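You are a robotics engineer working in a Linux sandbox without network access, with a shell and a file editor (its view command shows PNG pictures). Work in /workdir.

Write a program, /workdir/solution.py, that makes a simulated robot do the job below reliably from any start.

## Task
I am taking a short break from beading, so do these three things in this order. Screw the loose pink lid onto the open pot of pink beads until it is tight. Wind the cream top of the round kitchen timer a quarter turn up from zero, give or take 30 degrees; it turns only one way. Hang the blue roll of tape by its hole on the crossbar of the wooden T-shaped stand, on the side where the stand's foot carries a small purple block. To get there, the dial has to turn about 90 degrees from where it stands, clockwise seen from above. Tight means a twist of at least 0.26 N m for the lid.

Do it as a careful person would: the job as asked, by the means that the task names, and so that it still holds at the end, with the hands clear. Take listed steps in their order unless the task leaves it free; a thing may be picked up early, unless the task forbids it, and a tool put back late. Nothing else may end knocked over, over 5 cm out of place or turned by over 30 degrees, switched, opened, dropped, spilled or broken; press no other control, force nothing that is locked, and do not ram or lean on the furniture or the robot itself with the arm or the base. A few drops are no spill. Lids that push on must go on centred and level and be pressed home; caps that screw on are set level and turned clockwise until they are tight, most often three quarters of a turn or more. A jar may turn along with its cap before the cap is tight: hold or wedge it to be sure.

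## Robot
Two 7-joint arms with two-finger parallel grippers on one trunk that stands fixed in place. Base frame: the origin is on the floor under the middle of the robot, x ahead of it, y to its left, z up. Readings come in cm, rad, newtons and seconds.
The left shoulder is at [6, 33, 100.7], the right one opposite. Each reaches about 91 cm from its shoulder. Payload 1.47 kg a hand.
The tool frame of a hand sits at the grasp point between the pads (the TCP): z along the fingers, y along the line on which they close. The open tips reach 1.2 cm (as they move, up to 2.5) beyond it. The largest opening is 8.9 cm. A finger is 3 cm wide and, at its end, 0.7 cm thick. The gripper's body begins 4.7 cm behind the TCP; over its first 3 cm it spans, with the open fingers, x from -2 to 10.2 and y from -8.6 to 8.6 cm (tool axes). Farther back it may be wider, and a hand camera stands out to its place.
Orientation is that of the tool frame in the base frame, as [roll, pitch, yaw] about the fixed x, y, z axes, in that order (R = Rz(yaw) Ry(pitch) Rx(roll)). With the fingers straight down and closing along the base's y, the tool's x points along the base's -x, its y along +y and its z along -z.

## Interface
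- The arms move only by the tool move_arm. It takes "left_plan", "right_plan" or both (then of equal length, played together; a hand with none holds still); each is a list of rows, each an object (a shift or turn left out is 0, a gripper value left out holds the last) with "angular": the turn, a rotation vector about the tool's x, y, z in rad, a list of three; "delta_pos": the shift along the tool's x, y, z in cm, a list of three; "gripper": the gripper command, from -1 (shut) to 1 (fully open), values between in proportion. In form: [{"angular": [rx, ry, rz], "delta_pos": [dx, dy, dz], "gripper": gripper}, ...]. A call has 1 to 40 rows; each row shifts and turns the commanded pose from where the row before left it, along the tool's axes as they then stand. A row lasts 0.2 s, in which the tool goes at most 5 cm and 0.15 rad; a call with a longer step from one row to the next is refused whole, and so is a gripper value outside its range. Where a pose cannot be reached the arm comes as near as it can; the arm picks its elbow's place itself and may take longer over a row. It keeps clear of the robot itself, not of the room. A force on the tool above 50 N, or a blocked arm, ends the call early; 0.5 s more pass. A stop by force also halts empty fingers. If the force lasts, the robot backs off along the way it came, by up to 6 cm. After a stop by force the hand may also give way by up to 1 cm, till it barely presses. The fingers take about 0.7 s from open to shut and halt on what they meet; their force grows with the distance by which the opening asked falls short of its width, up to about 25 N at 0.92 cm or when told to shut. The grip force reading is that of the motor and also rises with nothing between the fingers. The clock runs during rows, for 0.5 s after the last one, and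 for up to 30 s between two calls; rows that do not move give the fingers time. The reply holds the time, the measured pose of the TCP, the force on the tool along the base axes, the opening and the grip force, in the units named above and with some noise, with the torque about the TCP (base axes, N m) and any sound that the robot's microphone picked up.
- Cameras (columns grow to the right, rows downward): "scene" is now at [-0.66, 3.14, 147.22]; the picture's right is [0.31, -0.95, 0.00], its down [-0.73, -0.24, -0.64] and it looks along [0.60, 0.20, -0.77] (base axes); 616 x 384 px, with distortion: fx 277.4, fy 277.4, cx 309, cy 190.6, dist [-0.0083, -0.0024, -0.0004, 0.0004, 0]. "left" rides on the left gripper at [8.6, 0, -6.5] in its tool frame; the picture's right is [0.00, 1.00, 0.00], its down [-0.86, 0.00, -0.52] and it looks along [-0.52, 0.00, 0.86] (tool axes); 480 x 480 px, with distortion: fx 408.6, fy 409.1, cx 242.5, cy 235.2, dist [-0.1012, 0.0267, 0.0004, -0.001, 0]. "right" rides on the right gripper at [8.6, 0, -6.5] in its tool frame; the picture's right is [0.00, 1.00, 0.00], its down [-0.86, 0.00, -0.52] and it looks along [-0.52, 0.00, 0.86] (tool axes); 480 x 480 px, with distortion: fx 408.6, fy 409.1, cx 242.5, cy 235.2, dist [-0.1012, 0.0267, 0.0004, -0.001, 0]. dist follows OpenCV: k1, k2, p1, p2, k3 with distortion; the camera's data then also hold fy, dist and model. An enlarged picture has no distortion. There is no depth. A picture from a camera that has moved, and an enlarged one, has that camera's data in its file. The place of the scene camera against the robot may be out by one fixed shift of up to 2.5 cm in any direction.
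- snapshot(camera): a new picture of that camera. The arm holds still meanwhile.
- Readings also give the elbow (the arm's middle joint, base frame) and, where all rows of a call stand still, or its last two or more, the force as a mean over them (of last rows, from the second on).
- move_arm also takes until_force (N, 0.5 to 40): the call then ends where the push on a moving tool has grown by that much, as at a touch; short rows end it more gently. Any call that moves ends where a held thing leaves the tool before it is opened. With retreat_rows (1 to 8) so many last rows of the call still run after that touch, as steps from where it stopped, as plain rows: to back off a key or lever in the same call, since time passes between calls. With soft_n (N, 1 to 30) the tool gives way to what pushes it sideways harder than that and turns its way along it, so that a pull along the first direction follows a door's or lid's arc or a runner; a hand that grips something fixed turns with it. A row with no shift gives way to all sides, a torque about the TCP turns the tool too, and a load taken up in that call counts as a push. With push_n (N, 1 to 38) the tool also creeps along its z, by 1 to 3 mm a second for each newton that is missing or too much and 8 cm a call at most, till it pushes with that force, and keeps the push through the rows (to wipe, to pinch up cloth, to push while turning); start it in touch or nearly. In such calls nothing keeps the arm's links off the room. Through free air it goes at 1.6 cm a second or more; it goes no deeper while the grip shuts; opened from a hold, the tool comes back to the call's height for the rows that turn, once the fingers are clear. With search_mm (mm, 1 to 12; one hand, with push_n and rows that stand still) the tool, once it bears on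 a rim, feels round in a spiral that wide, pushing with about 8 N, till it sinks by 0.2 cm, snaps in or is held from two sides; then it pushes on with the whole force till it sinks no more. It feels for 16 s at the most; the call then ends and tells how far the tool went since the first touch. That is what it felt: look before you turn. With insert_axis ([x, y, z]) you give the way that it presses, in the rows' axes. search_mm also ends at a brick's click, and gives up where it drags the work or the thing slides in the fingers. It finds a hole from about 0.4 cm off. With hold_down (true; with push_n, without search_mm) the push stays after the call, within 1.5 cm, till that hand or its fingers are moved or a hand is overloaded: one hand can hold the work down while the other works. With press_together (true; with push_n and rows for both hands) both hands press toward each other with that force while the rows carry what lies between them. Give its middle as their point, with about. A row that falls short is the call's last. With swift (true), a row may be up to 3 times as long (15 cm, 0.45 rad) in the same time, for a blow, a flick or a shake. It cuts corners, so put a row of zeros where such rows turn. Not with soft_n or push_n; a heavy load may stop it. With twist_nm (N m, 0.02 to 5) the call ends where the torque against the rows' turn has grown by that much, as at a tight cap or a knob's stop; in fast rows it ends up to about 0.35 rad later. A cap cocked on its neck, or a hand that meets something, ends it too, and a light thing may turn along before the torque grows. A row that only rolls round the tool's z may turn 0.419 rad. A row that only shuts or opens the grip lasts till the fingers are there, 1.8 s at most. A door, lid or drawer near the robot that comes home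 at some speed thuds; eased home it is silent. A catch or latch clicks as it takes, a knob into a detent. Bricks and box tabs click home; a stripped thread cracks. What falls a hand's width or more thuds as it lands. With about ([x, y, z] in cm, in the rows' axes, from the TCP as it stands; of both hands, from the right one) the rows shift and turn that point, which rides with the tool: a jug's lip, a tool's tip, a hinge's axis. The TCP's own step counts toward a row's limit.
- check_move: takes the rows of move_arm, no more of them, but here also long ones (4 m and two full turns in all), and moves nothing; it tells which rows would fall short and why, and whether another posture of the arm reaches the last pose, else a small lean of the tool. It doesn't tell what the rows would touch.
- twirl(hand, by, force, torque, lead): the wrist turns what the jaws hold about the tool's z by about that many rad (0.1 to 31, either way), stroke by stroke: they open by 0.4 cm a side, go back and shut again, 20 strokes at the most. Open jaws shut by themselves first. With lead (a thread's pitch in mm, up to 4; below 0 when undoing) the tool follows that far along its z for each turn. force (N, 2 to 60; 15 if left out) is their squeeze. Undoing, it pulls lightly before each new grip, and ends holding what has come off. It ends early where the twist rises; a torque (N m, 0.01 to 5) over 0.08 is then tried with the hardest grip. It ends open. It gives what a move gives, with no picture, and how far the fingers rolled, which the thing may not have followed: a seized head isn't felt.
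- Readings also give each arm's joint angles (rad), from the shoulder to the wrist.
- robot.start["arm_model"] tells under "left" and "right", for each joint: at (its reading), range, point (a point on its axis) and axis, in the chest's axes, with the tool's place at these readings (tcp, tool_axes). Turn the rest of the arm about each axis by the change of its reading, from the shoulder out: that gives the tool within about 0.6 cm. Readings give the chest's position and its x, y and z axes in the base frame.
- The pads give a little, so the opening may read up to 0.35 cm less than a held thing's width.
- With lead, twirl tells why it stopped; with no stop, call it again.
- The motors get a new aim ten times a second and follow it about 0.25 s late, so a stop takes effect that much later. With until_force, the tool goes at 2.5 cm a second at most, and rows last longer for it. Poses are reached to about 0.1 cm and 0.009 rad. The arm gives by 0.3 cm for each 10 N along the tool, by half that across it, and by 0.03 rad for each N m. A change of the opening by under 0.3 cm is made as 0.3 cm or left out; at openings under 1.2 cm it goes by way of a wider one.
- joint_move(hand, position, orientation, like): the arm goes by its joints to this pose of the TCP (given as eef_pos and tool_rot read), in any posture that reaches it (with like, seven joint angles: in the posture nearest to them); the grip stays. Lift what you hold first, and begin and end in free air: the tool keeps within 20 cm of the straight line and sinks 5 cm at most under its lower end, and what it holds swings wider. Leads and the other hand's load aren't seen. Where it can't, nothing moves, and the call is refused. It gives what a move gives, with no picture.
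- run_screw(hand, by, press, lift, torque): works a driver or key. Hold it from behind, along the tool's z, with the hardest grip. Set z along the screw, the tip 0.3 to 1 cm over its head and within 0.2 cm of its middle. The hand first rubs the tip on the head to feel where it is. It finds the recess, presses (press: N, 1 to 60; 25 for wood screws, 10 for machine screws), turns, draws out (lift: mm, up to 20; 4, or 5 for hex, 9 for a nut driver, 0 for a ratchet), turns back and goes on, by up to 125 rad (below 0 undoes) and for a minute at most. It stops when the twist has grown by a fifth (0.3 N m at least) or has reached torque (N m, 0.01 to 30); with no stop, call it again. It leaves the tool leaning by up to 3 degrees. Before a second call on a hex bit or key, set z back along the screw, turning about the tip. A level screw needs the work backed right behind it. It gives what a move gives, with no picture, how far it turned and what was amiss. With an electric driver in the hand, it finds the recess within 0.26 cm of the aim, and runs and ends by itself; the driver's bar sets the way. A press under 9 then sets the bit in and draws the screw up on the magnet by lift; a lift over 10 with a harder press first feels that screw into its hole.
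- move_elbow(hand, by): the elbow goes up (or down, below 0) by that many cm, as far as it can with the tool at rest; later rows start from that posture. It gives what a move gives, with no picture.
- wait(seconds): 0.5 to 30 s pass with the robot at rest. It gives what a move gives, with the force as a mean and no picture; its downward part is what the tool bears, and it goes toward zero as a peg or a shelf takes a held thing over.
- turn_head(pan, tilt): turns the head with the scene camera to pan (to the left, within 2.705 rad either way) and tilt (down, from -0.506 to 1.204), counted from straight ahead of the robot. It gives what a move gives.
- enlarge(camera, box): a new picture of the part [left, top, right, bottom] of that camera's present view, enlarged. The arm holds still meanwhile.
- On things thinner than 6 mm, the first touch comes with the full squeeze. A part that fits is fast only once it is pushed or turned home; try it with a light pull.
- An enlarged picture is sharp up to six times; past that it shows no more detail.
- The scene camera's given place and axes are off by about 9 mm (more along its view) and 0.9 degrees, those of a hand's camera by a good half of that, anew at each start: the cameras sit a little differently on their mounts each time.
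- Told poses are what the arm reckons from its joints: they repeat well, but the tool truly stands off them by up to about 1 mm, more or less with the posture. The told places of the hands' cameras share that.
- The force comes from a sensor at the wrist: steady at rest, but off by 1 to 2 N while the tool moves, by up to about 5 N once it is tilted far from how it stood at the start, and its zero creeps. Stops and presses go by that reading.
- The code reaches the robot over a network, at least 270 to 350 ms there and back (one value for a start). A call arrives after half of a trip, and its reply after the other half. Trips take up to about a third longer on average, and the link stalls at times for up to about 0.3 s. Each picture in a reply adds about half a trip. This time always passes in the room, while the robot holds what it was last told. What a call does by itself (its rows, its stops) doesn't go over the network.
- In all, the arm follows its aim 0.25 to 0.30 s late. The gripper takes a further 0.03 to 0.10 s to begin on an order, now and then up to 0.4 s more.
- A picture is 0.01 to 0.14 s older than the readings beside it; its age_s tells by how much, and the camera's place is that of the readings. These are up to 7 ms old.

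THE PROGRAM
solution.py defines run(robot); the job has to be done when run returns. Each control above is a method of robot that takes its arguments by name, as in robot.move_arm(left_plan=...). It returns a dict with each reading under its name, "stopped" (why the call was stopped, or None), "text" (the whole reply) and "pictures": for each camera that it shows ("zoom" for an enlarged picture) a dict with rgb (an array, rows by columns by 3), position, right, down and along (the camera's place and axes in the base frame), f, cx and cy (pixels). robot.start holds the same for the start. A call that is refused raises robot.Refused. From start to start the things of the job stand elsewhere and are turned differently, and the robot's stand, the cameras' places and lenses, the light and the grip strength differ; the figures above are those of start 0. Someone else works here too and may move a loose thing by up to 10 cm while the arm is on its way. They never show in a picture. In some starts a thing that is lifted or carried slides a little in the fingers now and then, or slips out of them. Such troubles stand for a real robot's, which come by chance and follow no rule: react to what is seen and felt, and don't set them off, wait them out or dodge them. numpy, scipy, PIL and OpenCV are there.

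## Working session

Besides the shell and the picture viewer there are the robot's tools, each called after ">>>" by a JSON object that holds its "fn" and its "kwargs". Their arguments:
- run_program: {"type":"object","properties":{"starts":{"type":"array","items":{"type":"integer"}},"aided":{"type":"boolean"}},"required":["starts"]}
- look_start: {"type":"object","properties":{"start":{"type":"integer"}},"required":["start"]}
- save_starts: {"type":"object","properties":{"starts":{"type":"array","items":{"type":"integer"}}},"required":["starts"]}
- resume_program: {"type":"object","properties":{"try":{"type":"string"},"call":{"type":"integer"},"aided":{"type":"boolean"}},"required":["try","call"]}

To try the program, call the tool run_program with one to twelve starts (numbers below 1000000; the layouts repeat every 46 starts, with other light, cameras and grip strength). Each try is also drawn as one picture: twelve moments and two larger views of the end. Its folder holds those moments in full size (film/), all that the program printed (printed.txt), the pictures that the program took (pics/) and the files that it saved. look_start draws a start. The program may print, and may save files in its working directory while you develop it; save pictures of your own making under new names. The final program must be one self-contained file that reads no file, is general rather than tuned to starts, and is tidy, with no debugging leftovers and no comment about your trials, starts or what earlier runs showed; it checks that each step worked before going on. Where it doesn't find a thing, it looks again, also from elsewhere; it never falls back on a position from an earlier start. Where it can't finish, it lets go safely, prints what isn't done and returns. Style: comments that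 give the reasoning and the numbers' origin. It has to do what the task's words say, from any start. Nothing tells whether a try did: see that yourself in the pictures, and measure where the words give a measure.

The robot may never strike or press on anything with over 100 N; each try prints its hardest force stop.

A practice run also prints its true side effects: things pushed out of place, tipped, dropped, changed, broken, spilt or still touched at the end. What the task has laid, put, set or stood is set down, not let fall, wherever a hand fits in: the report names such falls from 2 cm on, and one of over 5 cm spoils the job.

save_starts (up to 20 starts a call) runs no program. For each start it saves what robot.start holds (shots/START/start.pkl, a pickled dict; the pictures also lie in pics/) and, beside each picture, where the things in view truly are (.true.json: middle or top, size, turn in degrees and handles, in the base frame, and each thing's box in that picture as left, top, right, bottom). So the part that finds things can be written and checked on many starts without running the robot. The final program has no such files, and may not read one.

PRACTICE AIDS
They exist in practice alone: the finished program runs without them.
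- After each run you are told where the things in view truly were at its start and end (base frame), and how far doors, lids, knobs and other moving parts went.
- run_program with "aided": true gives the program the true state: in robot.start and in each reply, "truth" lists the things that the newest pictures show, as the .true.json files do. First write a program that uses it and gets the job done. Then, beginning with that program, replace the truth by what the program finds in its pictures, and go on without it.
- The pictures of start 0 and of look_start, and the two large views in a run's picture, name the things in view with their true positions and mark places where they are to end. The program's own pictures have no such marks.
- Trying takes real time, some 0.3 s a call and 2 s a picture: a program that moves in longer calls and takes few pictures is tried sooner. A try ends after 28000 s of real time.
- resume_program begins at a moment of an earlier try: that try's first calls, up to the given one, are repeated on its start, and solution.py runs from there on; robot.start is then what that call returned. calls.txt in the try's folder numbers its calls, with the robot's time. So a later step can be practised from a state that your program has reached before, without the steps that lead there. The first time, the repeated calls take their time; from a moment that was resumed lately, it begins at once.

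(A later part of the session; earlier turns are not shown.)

View /workdir/runs/038_start36/film.png

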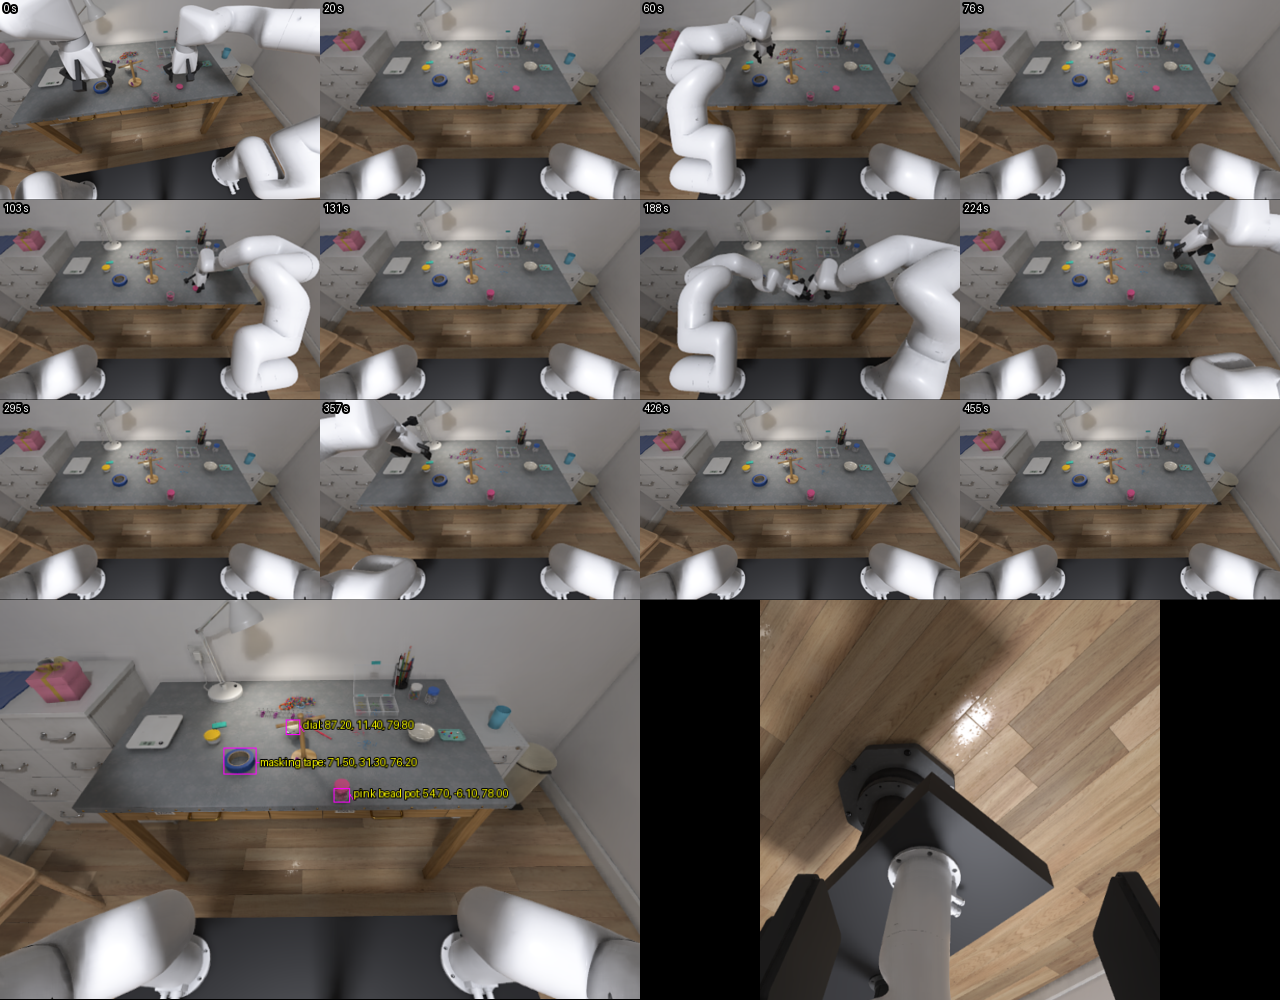

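View /workdir/runs/038_start42/film.png

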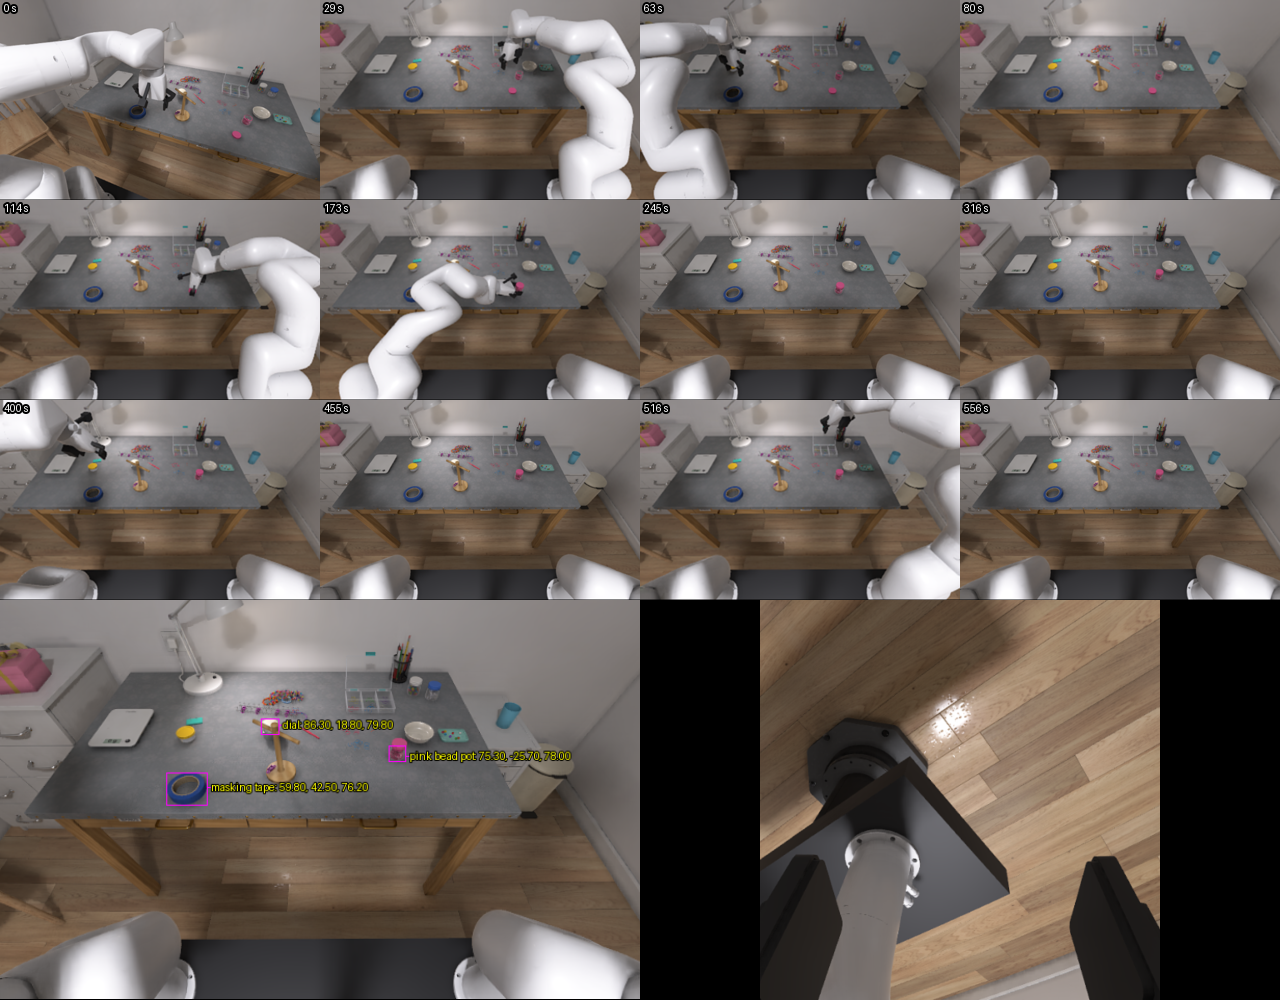

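```bash
cd /workdir
ls runs/038_start36/pics | grep png | tail -80 | tr '\n' ' '
```

```text
320_zoom.png 321_zoom.png 322_zoom.png 325_right.png 326_zoom.png 328_scene.png 329_zoom.png 330_zoom.png 331_zoom.png 332_zoom.png 333_zoom.png 334_zoom.png 335_zoom.png 336_zoom.png 337_zoom.png 338_zoom.png 340_right.png 341_zoom.png 342_zoom.png 343_zoom.png 344_zoom.png 345_zoom.png 348_left.png 349_zoom.png 350_zoom.png 351_zoom.png 352_zoom.png 354_zoom.png 357_right.png 358_zoom.png 360_scene.png 361_zoom.png 362_zoom.png 363_zoom.png 364_zoom.png 365_zoom.png 366_zoom.png 367_zoom.png 368_zoom.png 369_zoom.png 370_zoom.png 372_right.png 373_zoom.png 374_zoom.png 375_zoom.png 376_zoom.png 377_zoom.png 380_left.png 381_zoom.png 382_zoom.png 383_zoom.png 384_zoom.png 385_zoom.png 389_right.png 390_zoom.png 392_scene.png 393_zoom.png 394_zoom.png 395_zoom.png 396_zoom.png 397_zoom.png 398_zoom.png 399_zoom.png 400_zoom.png 401_zoom.png 402_zoom.png 404_right.png 405_zoom.png 406_zoom.png 407_zoom.png 408_zoom.png 409_zoom.png 412_left.png 413_zoom.png 414_zoom.png 415_zoom.png 416_zoom.png 417_zoom.png 421_right.png 422_zoom.png 
```

```bash
cd /workdir; ls; wc -l src/*; ls runs | tail -15
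```

```text
__pycache__
build.sh
dev
pics
runs
shots
solution.py
src
start0
  143 src/a_geo.py
  280 src/b_arm.py
  518 src/c_vision.py
  120 src/d_body.py
  373 src/e_plans.py
  582 src/f_job.py
 2016 total
037_start186
037_start200
037_start210
038_start34
038_start35
038_start36
038_start37
038_start38
038_start39
038_start40
038_start41
038_start42
038_start43
038_start44
038_start45
```

```bash
cd /workdir; cat src/f_job.py
```

```text
# --------------------------------------------------------------------------- the job

THINGS = ("stand", "pot", "lid", "timer", "tape")
# From 48 cm up a hand's camera sees 28 cm to each side, so these cover all within the arms' reach.
LOOKOUTS = (("right", 52, -26), ("left", 52, 26), ("right", 72, -14), ("left", 72, 14))


class Job:
    """The steps of the job, and what is known of the table's state."""

    def __init__(self, robot):
        self.body = Body(robot)
        self.eyes = Eyes(self.body)
        self.arms = self.body.arms
        self.things = {}
        self.table = None
        self.purple = None       # the way from the stand's post to its purple block
        self.lid_on = False
        self.pot_home = None
        self.rings_at = 0.0      # the time at which the timer will have run down
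        self.way_back = {}       # for a hand that carries something: waypoints to set it down by
        self.undone = []

    # ----- keeping track of things

    def room(self, side):
        other = "left" if side == "right" else "right"
        # Until its camera is aligned, the head misplaces things by up to 4 cm.
        return Room(self.things, self.table, self.body.bulk(other), 0.0 if self.table else 3.0)

    def place(self, name):
        return origin(self.things[name])

    def note(self, name, sighting):
        """Take a sighting as the thing's place.  The stand looks the same from both ends but for
        the purple block, which is often hidden, so the way to that is remembered."""
        self.things[name] = frame = sighting.frame
        if name == "stand":
            purple = toward_purple(sighting.views[0], frame)
            self.purple = self.purple if purple is None else purple
            if self.purple is not None and frame[:3, 0] @ self.purple < 0:
                self.things[name] = frame @ turn(vec(0, 0, math.pi))

    def find(self, overview, name):
        """Search a picture for a thing; gives whether its place is known from that."""
        if name == "lid" and self.lid_on:
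            return True
        last_seen = self.things.get(name)
        sighting = self.eyes.search(overview, self.model(name, self.lid_on), last_seen)
        if name == "pot" and not (sighting and sighting.share > Eyes.SURE):
            # After a mishap the lid may be on the pot, or off it, against expectation.
            other = self.eyes.search(overview, self.model(name, not self.lid_on), last_seen)
            if other and other.share > Eyes.SURE:
                sighting, self.lid_on = other, not self.lid_on
                self.things.pop("lid", None)
        if sighting:
            self.note(name, sighting)
        return sighting is not None

    @staticmethod
    def model(name, lid_on):
        return "closed pot" if name == "pot" and lid_on else name

    def survey(self, *needed):
        """Look for all things with the head; for needed ones that it misses, also with the
        hands' cameras from high over the table."""
        self.park("left", "right")
        overview = self.eyes.snapshot("scene")
        missing = [name for name in THINGS if not self.find(overview, name) and name in needed]
        # At a lean of -30 degrees, the hand's camera looks straight down.
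        heading, lean = options(HEADINGS, np.array([-30, -15, 0]) * DEG)
        for side, x, y in LOOKOUTS:
            if not missing:
                return
            views = route_of(viewing(vec(x, y, TABLE), heading, lean, 48.0))
            _, posture = choose(self.arms[side], views, 3 * lean, self.room(side),
                                hand_balls(FULL_GAP), "look from above")
            self.body.travel(side, posture, self.room(side))
            overview = self.eyes.snapshot(side)
            missing = [name for name in missing if not self.find(overview, name)]
            self.park(side)
        if missing:
            raise Unfinished(f"can't find the {missing[0]}")

    def look(self, side, name):
        """Measure a thing with the hand's camera; gives how far it is from where it was."""
        before = self.place(name)
        sighting = self.eyes.close_up(side, self.model(name, self.lid_on), self.things[name])
        if sighting is None:
            raise Unfinished(f"the {name} is not seen where it should be")
        self.note(name, sighting)
        return length(self.place(name) - before)

    # ----- getting about

    def leave_start(self):
        """Nothing is known of the table yet, so both hands go aside at their greatest height."""
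        for side, outward in (("left", 1), ("right", -1)):
            start = self.body.pose(side)
            high = raised(start, max(112 - start[2, 3], 0))
            aside = swung(shift(vec(34, 50 * outward, high[2, 3]) - origin(high)) @ high,
                          vec(34, 50 * outward, 0), 0.6 * outward)
            self.body.follow(side, [high, aside])
        # Tilted by 0.9 rad, the head has all of the table within the arms' reach in view.
        self.body.call("turn_head", pan=0.0, tilt=0.9)

    def park(self, *sides):
        """Take hands out of the head camera's view, beside their own shoulders."""
        for side in sides:
            outward = 1 if side == "left" else -1
            goal = hand_pose(vec(24, 62 * outward, 112), 60 * DEG * outward)
            if length(origin(self.body.pose(side)) - origin(goal)) > 2.0:
                _, posture = choose(self.arms[side], route_of(goal), 0, Room({}),
                                    hand_balls(FULL_GAP), "park")
                posture[6] = np.clip(self.body.joints(side)[6], -2.0, 2.0)
                self.body.travel(side, posture, self.room(side))

    def approach(self, side, name, routes_for, costs, gap, room=None):
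        """Go to the start of the best of the routes and look at the thing from there.  Someone
        may have moved it meanwhile, so this goes on until it is seen where the hand is.
        Gives the route's index."""
        arm, balls = self.arms[side], hand_balls(gap)
        for _ in range(4):
            others = (room or self.room(side)).without(name)
            cost = costs(self.place(name)) if callable(costs) else costs
            best, posture = choose(arm, routes_for(self.place(name)), cost, others, balls,
                                   f"work on the {name}")
            if abs(self.body.gap(side) - gap) > 0.3:
                self.body.grip(side, gap)
            self.body.travel(side, posture, self.room(side))
            moved = self.look(side, name)
            onward = route_of(self.body.pose(side), *routes_for(self.place(name))[best])
            if moved < 2.5 and np.isfinite(
                    play(arm, self.body.joints(side)[None], onward, others, balls)[0][0]):
                return best
        raise Unfinished(f"the {name} does not stay in its place")

    def let_go(self):
        """Set down what is carried, open both hands and draw them back."""
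        body = self.body
        for side in ("right", "left"):
            way = self.way_back.pop(side, None)
            try:
                if way and body.holds(side):
                    here = origin(body.pose(side))
                    legs = [to_segment(here, origin(A), origin(B)) for A, B in zip(way, way[1:])]
                    body.follow(side, way[np.argmin(legs) + 1:], step=2.5)
                    body.set_down(side, 3.5)
            except Unfinished as trouble:
                print(f"While setting down: {trouble}.")
            if body.holds(side):
                body.grip(side, min(body.gap(side) + 2.0, FULL_GAP))
            if body.pose(side)[2, 3] < TABLE + 10:
                back = backed(body.pose(side), 7.0)
                body.follow(side, [back, raised(back, 3.0)], step=2.0)

    def calibrate(self, side, name, near):
        """Find how the hand's camera sits, from several views of one round thing, taken from
        as near as its neighbours allow."""
        heading, lean, farther = options(HEADINGS, (0, 15 * DEG, -15 * DEG), (0, 3, 6, 10))

        def routes_for(place):
            return circling_route(place + UP, heading, lean, near + farther)

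        best = self.approach(side, name, routes_for, np.abs(lean) + 0.5 * farther, FULL_GAP)
        views = []
        for pose in routes_for(self.place(name))[best]:
            self.body.move(side, pose)
            views.append(self.eyes.snapshot(side))
        self.things[name] = self.eyes.calibrate(side, name, views, self.things[name])
        self.park(side)

    def get_ready(self):
        """The lid must meet the neck within 1.5 mm, so all three cameras are calibrated first."""
        self.survey("stand", "pot", "lid", "tape")
        self.calibrate("right", "lid", 17.0)
        self.calibrate("left", "tape", 24.0)
        self.eyes.align_head(self.things)
        self.survey("stand", "pot", "lid", "tape")
        self.table = self.eyes.table(self.things)

    # ----- the pot

    def keep_pot_home(self):
        """Remember where the pot stood before this robot first shifted it."""
        if self.pot_home is None:
            self.pot_home = self.place("pot").copy()

    def move_thing(self, name, target):
        """Carry the pot or the lid to another spot on the table, and look that it stands there."""
        body = self.body
        heading, lean = options(HEADINGS, np.array([0, -15, 15, -30]) * DEG)

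        def routes_for(place):
            return moving_route(name, place, target, heading, lean)

        best = self.approach("right", name, routes_for, 2 * np.abs(lean), POT_GAP)
        if not free_way(self.place(name), target[None], self.room("right").without(name))[0]:
            raise Unfinished(f"the {name}'s way is not free")
        if name == "pot":
            self.keep_pot_home()
        _, take, lifted, over, _, away = routes_for(self.place(name))[best]
        body.reach("right", take)
        body.grasp("right", GRIPS[name][0], name)
        self.way_back["right"] = [over, lifted]
        body.move("right", lifted, over, step=2.0)
        body.set_down("right", 2.5)
        del self.way_back["right"]
        body.grip("right", POT_GAP)
        body.move("right", away, step=2.5)
        self.things[name] = shift(target)
        if self.look("right", name) > 2.0:
            raise Unfinished(f"the {name} does not stand where it was put")

    def make_room(self, name, next_work, all_work):
        """Move the pot or the lid to the nearest spot that is good for all the work on it, unless
        the next can be done where it stands.  Both are given as the penalties of spots."""
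        room, source = Room(self.things, self.table).without(name), self.place(name)
        staying = next_work(self.arms, source[None], room.without("lid"))[0]
        if staying < 3.0:
            return
        spots = vec(*options(np.arange(30, 72, 2.5), np.arange(-46, 14, 2.5)), TABLE)
        spots = spots[self.table.to_unusable(spots) > POT_RADIUS + 2.5]
        spots = spots[room.to_things(spots) > POT_RADIUS + 3.0]
        spots = spots[free_way(source, spots, room)]
        spots = spots[np.argsort(length(spots - source))]
        costs = np.full(len(spots), np.inf)
        for first in range(0, len(spots), 40):
            some = spots[first:first + 40]
            costs[first:first + 40] = (all_work(self.arms, some, room.without("lid"))
                                       + 0.1 * length(some - source))
            if costs.min() < 1.5 + 0.1 * length(some[-1] - source):
                break
        if len(spots) and costs.min() < staying:
            self.move_thing(name, spots[np.argmin(costs)])
        elif not np.isfinite(staying):
            raise Unfinished(f"there is no place where the hands can work on the {name}")

    def turn_lid_over(self):
        """For a lid that has fallen and lies with its inside up."""
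        body = self.body
        self.make_room("lid", flipping_penalties, flipping_penalties)
        best = self.approach("right", "lid", lambda lid: flipping_route(lid, HEADINGS), 0, LID_GAP)
        _, *turns, away, above = flipping_route(self.place("lid"), HEADINGS)[best]
        for before, take, *swing, _ in (turns[:6], turns[6:]):
            body.move("right", before, step=2.0)
            body.reach("right", take)
            body.grasp("right", 2 * LID_RADIUS, "lid")
            body.move("right", *swing, step=2.0)
            body.set_down("right", 3.5)
            body.grip("right", LID_GAP)
        body.move("right", away, above, step=2.5)

    def put_lid_on(self):
        """Measure pot and lid, set the lid on the neck, start its thread, and look at it."""
        body = self.body
        self.make_room("pot", screwing_penalties, workplace_penalties)
        self.approach("right", "pot", lambda pot: screwing_route(pot, HEADINGS), 0, LID_GAP)
        heading, swing = options(HEADINGS, np.array([0, 45, -45, 90, -90]) * DEG)

        def routes_for(lid):
            return lid_route(lid, self.place("pot"), heading, swing)

        def costs_for(lid):     # the pot is in the way only until the lid has been lifted
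            room = self.room("right").without("lid")
            return 0.5 * np.abs(swing) + rate(self.arms["right"], routes_for(lid)[:, :3], room,
                                              hand_balls(LID_GAP))[0]

        for flips_left in (2, 1, 0):
            best = self.approach("right", "lid", routes_for, costs_for, LID_GAP,
                                 self.room("right").without("pot"))
            if not self.eyes.lid_upturned(self.things["lid"]):
                break
            if not flips_left:
                raise Unfinished("the lid lies upside down")
            self.turn_lid_over()
        _, pick, lifted, view, *_ = routes_for(self.place("lid"))[best]
        body.reach("right", pick, within=0.1)
        body.grasp("right", 2 * LID_RADIUS, "lid")
        in_hand = inverse(body.pose("right")) @ self.things["lid"]
        way_back = self.way_back["right"] = [raised(view, 0.5), view, lifted, raised(pick, 1.5)]
        body.move("right", lifted, view)
        try:
            self.seat_lid(in_hand, view)
            # The push keeps the pot from spinning: at 14 N the table holds twice the thread's drag.
            seated, pot = body.pose("right"), self.place("pot")
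            turns = [swung(seated, pot, -RUN_DOWN * k / 18) for k in range(1, 19)]
            body.follow("right", [seated] * 5 + turns, push_n=14)
        except Slipped:
            print("The lid slipped from the fingers near the pot.")
        del self.way_back["right"]
        body.grip("right", LID_GAP)
        body.move("right", raised(body.pose("right"), LOOK_BACK), step=2.5, within=1.0)
        state = self.eyes.lid_state(self.things["pot"])
        if state == "askew":
            self.take_lid_off(way_back)
        if state != "on":
            raise Unfinished(f"the lid is {state}")
        del self.things["lid"]
        self.lid_on = True
        self.look("right", "pot")

    def seat_lid(self, in_hand, view):
        """Set the held lid on the pot's neck, which takes it only within 1.5 mm of its middle."""
        body, landed = self.body, None
        for _ in range(4):
            held = body.pose("right")
            lid, pot = self.eyes.lid_and_pot(held @ in_hand, self.things["pot"])
            if pot is None or length(origin(pot) - self.place("pot")) > 2.0:
                # If the thread has caught after all, the pot has come along with the lid.
                if landed is not None:
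                    body.move("right", raised(landed, 2.4), step=2.0)
                    if body.set_down("right", 3.0):
                        return
                raise Unfinished("the pot is not seen where it should be")
            if lid is None or lid[2, 2] < math.cos(7 * DEG):
                raise Unfinished("the lid does not lie level in the fingers")
            seated = shift(origin(pot) + LID_LOOSE * UP - origin(lid)) @ held
            body.move("right", raised(seated, held[2, 3] - seated[2, 3]), raised(seated, 1.2),
                      within=0.06, step=2.0)
            if not body.set_down("right", 2.6):
                raise Unfinished("the lid does not meet the pot")

            # Off centre, it lands on the rim, 0.55 cm too high, and has to feel for the neck.
            # Too low, it has slid in the fingers, so that it may be on either.
            if body.pose("right")[2, 3] > seated[2, 3] + 0.25:
                body.rows("right", [{}, {}], push_n=6, search_mm=5)
            landed = body.pose("right")
            self.things["pot"] = grounded(landed @ inverse(held) @ lid)
            if abs(landed[2, 3] - seated[2, 3]) < 0.25:
                return
            body.move("right", raised(landed, held[2, 3] - landed[2, 3]), view, step=2.0)
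        raise Unfinished("the lid does not go onto the neck")

    def take_lid_off(self, way_back):
        """Lift a lid that lies loose on the pot, so that let_go takes it back to the table."""
        body, pot = self.body, self.place("pot")
        self.keep_pot_home()
        take = lid_grasp(pot + (LID_LOOSE + 0.2) * UP, heading_of(body.pose("right")[:, 0]))
        body.reach("right", take)
        body.grasp("right", 2 * LID_RADIUS, "lid")
        self.way_back["right"] = [raised(take, 2.0), *way_back[1:]]
        body.move("right", raised(take, 2.0))

    def tighten_lid(self):
        """The left hand holds the pot while the right one turns the lid until it bears TIGHT."""
        body = self.body
        self.make_room("pot", lambda *where: two_hand_penalties(*where)[0].min(1),
                       workplace_penalties)
        self.park("right")
        room = Room(self.things, self.table).without("pot")
        penalties, headings = two_hand_penalties(self.arms, self.place("pot")[None], room)
        heading = headings[self.approach(
            "left", "pot", lambda pot: holding_route(pot, headings), penalties[0], POT_GAP)]
        body.reach("left", *holding_route(self.place("pot"), heading)[0, 1:])
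        body.grasp("left", 2 * POT_RADIUS, "pot")

        # The hands are meant to work close together, so only the left arm's links count here.
        centres, radii = body.bulk("left")
        room = Room(self.things, self.table, (centres[-LINK_BALLS:], radii[-LINK_BALLS:]))
        self.approach("right", "pot", lambda pot: tightening_route(pot, heading), 0, TURN_GAP, room)
        pot = self.place("pot")
        _, first, middle, *_ = tightening_route(pot, heading)[0]
        body.reach("right", first, within=0.12)
        for _ in range(7):       # more than the whole thread
            twist = self.turn_lid(first, pot)
            if twist >= TIGHT:
                break
            body.move("right", middle, first, within=0.12, step=0.5)
        body.move("right", backed(body.pose("right"), LOOK_BACK), step=2.5, within=1.0)
        self.look("right", "pot")
        self.park("right")
        body.grip("left", POT_GAP)
        body.move("left", *holding_route(pot, heading)[0, 1::-1], step=2.5)
        if twist < TIGHT:
            raise Unfinished("the lid has not come tight")
        print(f"The lid is tight: it bore {twist:.2f} N m.")

    def turn_lid(self, first, pot):
        """One stroke from the pose first; gives the twist that the lid bore at its end."""
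        body = self.body
        unloaded = body.twist("right", pot)
        body.grasp("right", 2 * LID_RADIUS, "lid")
        turned = twist = 0.0
        while turned < STROKE - 0.01 and twist < TIGHT:
            # Once the lid bears, its twist grows by 0.015 N m a degree.
            turned += (10 if twist < 0.1 else 4) * DEG
            if body.follow("right", [swung(first, pot, -turned)], angle=0.09, rest=2):
                raise Unfinished("the hand met something while turning the lid")
            twist = body.twist("right", pot) - unloaded
        body.grip("right", TURN_GAP)
        return twist

    def close_pot(self):
        self.survey("stand", "pot", "lid")
        if not self.lid_on:
            self.put_lid_on()
        self.tighten_lid()

    def return_pot(self):
        """Put the pot back if it had to be moved.  Something else may have been moved meanwhile:
        then it goes up to 3.5 cm beside its place, or there by way of another spot."""
        if self.pot_home is None:
            return
        self.survey("stand", "pot")
        if length(self.place("pot") - self.pot_home) < 2.0:
            return
        beside = np.concatenate([ring(radius, 0, 12) for radius in (0, 2.0, 3.5)])
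        spare = Room(self.things).without("pot").to_things(self.pot_home + beside) - POT_RADIUS
        target = self.pot_home + beside[np.argmax(np.minimum(spare, 2.0) - 0.1 * length(beside))]

        def blocked(_, spots, room):
            return np.where(free_way(target, spots, room), 0.0, np.inf)

        self.make_room("pot", blocked, blocked)
        self.move_thing("pot", target)

    # ----- the timer

    def dial(self):
        return max(self.rings_at - self.body.state["time_s"], 0) * RUN_BACK

    def wind_timer(self):
        """Wind the timer up to WIND, from wherever it stands by now, with the better placed arm."""
        self.survey("stand", "timer")
        heading, lean = options(HEADINGS, np.array([0, -12, 12, -24, 24]) * DEG)
        costs = 5 * np.abs(lean)
        while self.dial() < WIND - 6 * DEG:
            # One stroke if either arm has room for it, else shorter ones.
            choices = []
            for share, side in itertools.product((1, 2, 3), ("right", "left")):
                angle = min(WIND - self.dial(), WIND / share)
                penalty, _ = rate(self.arms[side],
                                  winding_route(self.place("timer"), heading, lean, angle),
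                                  Room(self.things, self.table).without("timer"),
                                  hand_balls(TIMER_GAP))
                choices.append(((penalty + costs).min() + 3 * share, side, angle))
            _, side, angle = min(choices)
            self.park("left" if side == "right" else "right")

            def routes_for(timer):
                return winding_route(timer, heading, lean, angle)

            best = self.approach(side, "timer", routes_for, costs, TIMER_GAP)
            self.body.reach(side, routes_for(self.place("timer"))[best, 1])
            self.turn_dial(side, angle)

    def turn_dial(self, side, angle):
        """The top has no mark to see, so the turn is checked by feel: the fingers hold its width,
        the base is pressed on the table before each 25 degrees, and the hand's turn is read."""
        body, timer = self.body, self.place("timer")
        unloaded = body.force(side)[2]
        body.grasp(side, 2 * TIMER_RADIUS - 0.1, "timer")
        depth, pieces = 0.0, math.ceil(angle / (26 * DEG))
        for _ in range(pieces):
            # Unpressed, the whole timer turns along.  The dial takes 0.02 N m, and 3.5 N about
            # balance that, so it is pressed with over twice as much.
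            while body.force(side)[2] - unloaded < 8.0:
                if depth > 2.5:
                    raise Unfinished("the timer does not bear on the table")
                body.follow(side, [raised(body.pose(side), -0.3)], rest=2)
                depth += 0.3
            pressed = body.pose(side)
            arc = [swung(pressed, timer, -angle / pieces * k / 4) for k in range(1, 5)]
            stopped = body.follow(side, arc, rest=2)
            wound = self.dial() - rotvec_of(body.pose(side) @ inverse(pressed))[2]
            self.rings_at = body.state["time_s"] + wound / RUN_BACK
            if stopped:
                raise Unfinished("the hand met something while winding")
        body.follow(side, [raised(body.pose(side), depth - 0.1)])
        body.grip(side, TIMER_GAP)
        body.move(side, backed(body.pose(side), 7.0), step=2.5, within=1.0)

    # ----- the tape

    def inspect_stand(self):
        """Measure the stand from above, and from further sides while the block stays hidden."""
        heading, lean = options(HEADINGS, np.array([-10, 5, 20]) * DEG)
        costs = np.abs(lean + 10 * DEG)

        def routes_for(stand):
            return route_of(viewing(stand + 9 * UP, heading, lean, 34.0))

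        for _ in range(4):
            best = self.approach("left", "stand", routes_for, costs, FULL_GAP)
            if self.purple is not None:
                return
            costs += 5 * (np.cos(heading - heading[best]) > 0.5)
        raise Unfinished("the purple block is not to be seen")

    def pick_tape(self):
        """Take the tape to the end of the bar; gives the plan by which that was done."""
        body, arm = self.body, self.arms["left"]
        body.grip("left", PICK_GAP)
        for _ in range(3):
            room = self.room("left").without("tape")
            plan = plan_tape(arm, self.things["tape"], room)
            body.travel("left", plan.posture, self.room("left"))
            if self.look("left", "tape") < 2.0 and plan.works(arm, body.joints("left"),
                                                              self.things["tape"], room):
                body.move("left", backed(self.things["tape"] @ plan.pick, 6.0))
                if self.look("left", "tape") < 1.0:
                    break
                body.move("left", raised(body.pose("left"), 5.0))
        else:
            raise Unfinished("the tape does not stay in its place")
        tape = self.things["tape"]
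        body.reach("left", tape @ plan.pick)
        body.grasp("left", WALL_GAP + 0.1, "tape")
        del self.things["tape"]
        self.way_back["left"] = [*plan.carrying(tape)[::-1], raised(tape @ plan.pick, 2.0)]
        body.move("left", *plan.carrying(tape), step=2.5)
        return plan

    def put_tape_on_bar(self, plan):
        """Thread the tape on as it now lies in the hand, and onto the bar as that now stands."""
        body, held = self.body, self.body.pose("left")
        grasp = inverse(self.eyes.tape_in_hand(held @ inverse(plan.grasp))) @ held
        sighting = self.eyes.stand_moved(self.things["stand"])
        if sighting:
            self.note("stand", sighting)
        before, threaded, lowered, drawn, away = final_hanging(
            self.arms["left"], body.joints("left"), grasp, self.room("left"))
        self.way_back["left"][:0] = [threaded, before]
        body.move("left", before, within=0.3)
        try:
            body.move("left", threaded, step=1.0, until_force=4)
            body.follow("left", [raised(lowered, -0.5)], step=0.5, until_force=2.5)
        except Slipped:
            pass        # it may well hang now, so the fingers have to leave it just as carefully
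        del self.way_back["left"]
        rest = shift(origin(body.pose("left")) - origin(lowered) + 0.15 * UP)
        body.grip("left", RELEASE_GAP)
        body.move("left", rest @ drawn, rest @ away, step=1.5)

    def hang_tape(self):
        """Hang the tape up, unless a failed try has left it hanging, and look that it hangs."""
        self.park("left", "right")
        if self.eyes.tape_hangs(self.things["stand"]):
            return
        if self.dial() < 86 * DEG:       # after failed tries; this one may take another 10 degrees
            self.wind_timer()
        self.survey("stand", "tape")
        self.inspect_stand()
        self.put_tape_on_bar(self.pick_tape())
        self.things["hung tape"] = self.things["stand"] @ shift(vec(HANG_AT, 0, 0))
        self.park("left")
        del self.things["hung tape"]
        if not self.eyes.tape_hangs(self.things["stand"]):
            raise Unfinished("the tape is not on the bar")

    # ----- all of it

    def attempt(self, step, what, may_begin=True):
        """Try a step, from a fresh look each time; gives whether it was done."""
        for _ in range(8 if may_begin else 0):
            try:
                step()
                return True
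            except (Unfinished, ValueError) as trouble:    # or a fit had nothing to work on
                print(f"While trying to {what}: {trouble}.")
            try:
                self.let_go()
            except Unfinished as trouble:
                print(f"While letting go: {trouble}.")
        self.undone.append(what)
        return False


def run(robot):
    job = Job(robot)
    job.attempt(job.leave_start, "clear the view")
    ready = job.attempt(job.get_ready, "find the things")
    # The order is part of the job, so each of its three steps waits for the one before.
    closed = job.attempt(job.close_pot, "screw the lid tight", ready)
    job.attempt(job.return_pot, "put the pot back")
    wound = job.attempt(job.wind_timer, "wind the timer", closed)
    job.attempt(job.hang_tape, "hang up the tape", wound)
    job.attempt(partial(job.park, "right", "left"), "clear the hands")
    print("Not done: " + ", ".join(job.undone) + "." if job.undone else "All is done.")
```

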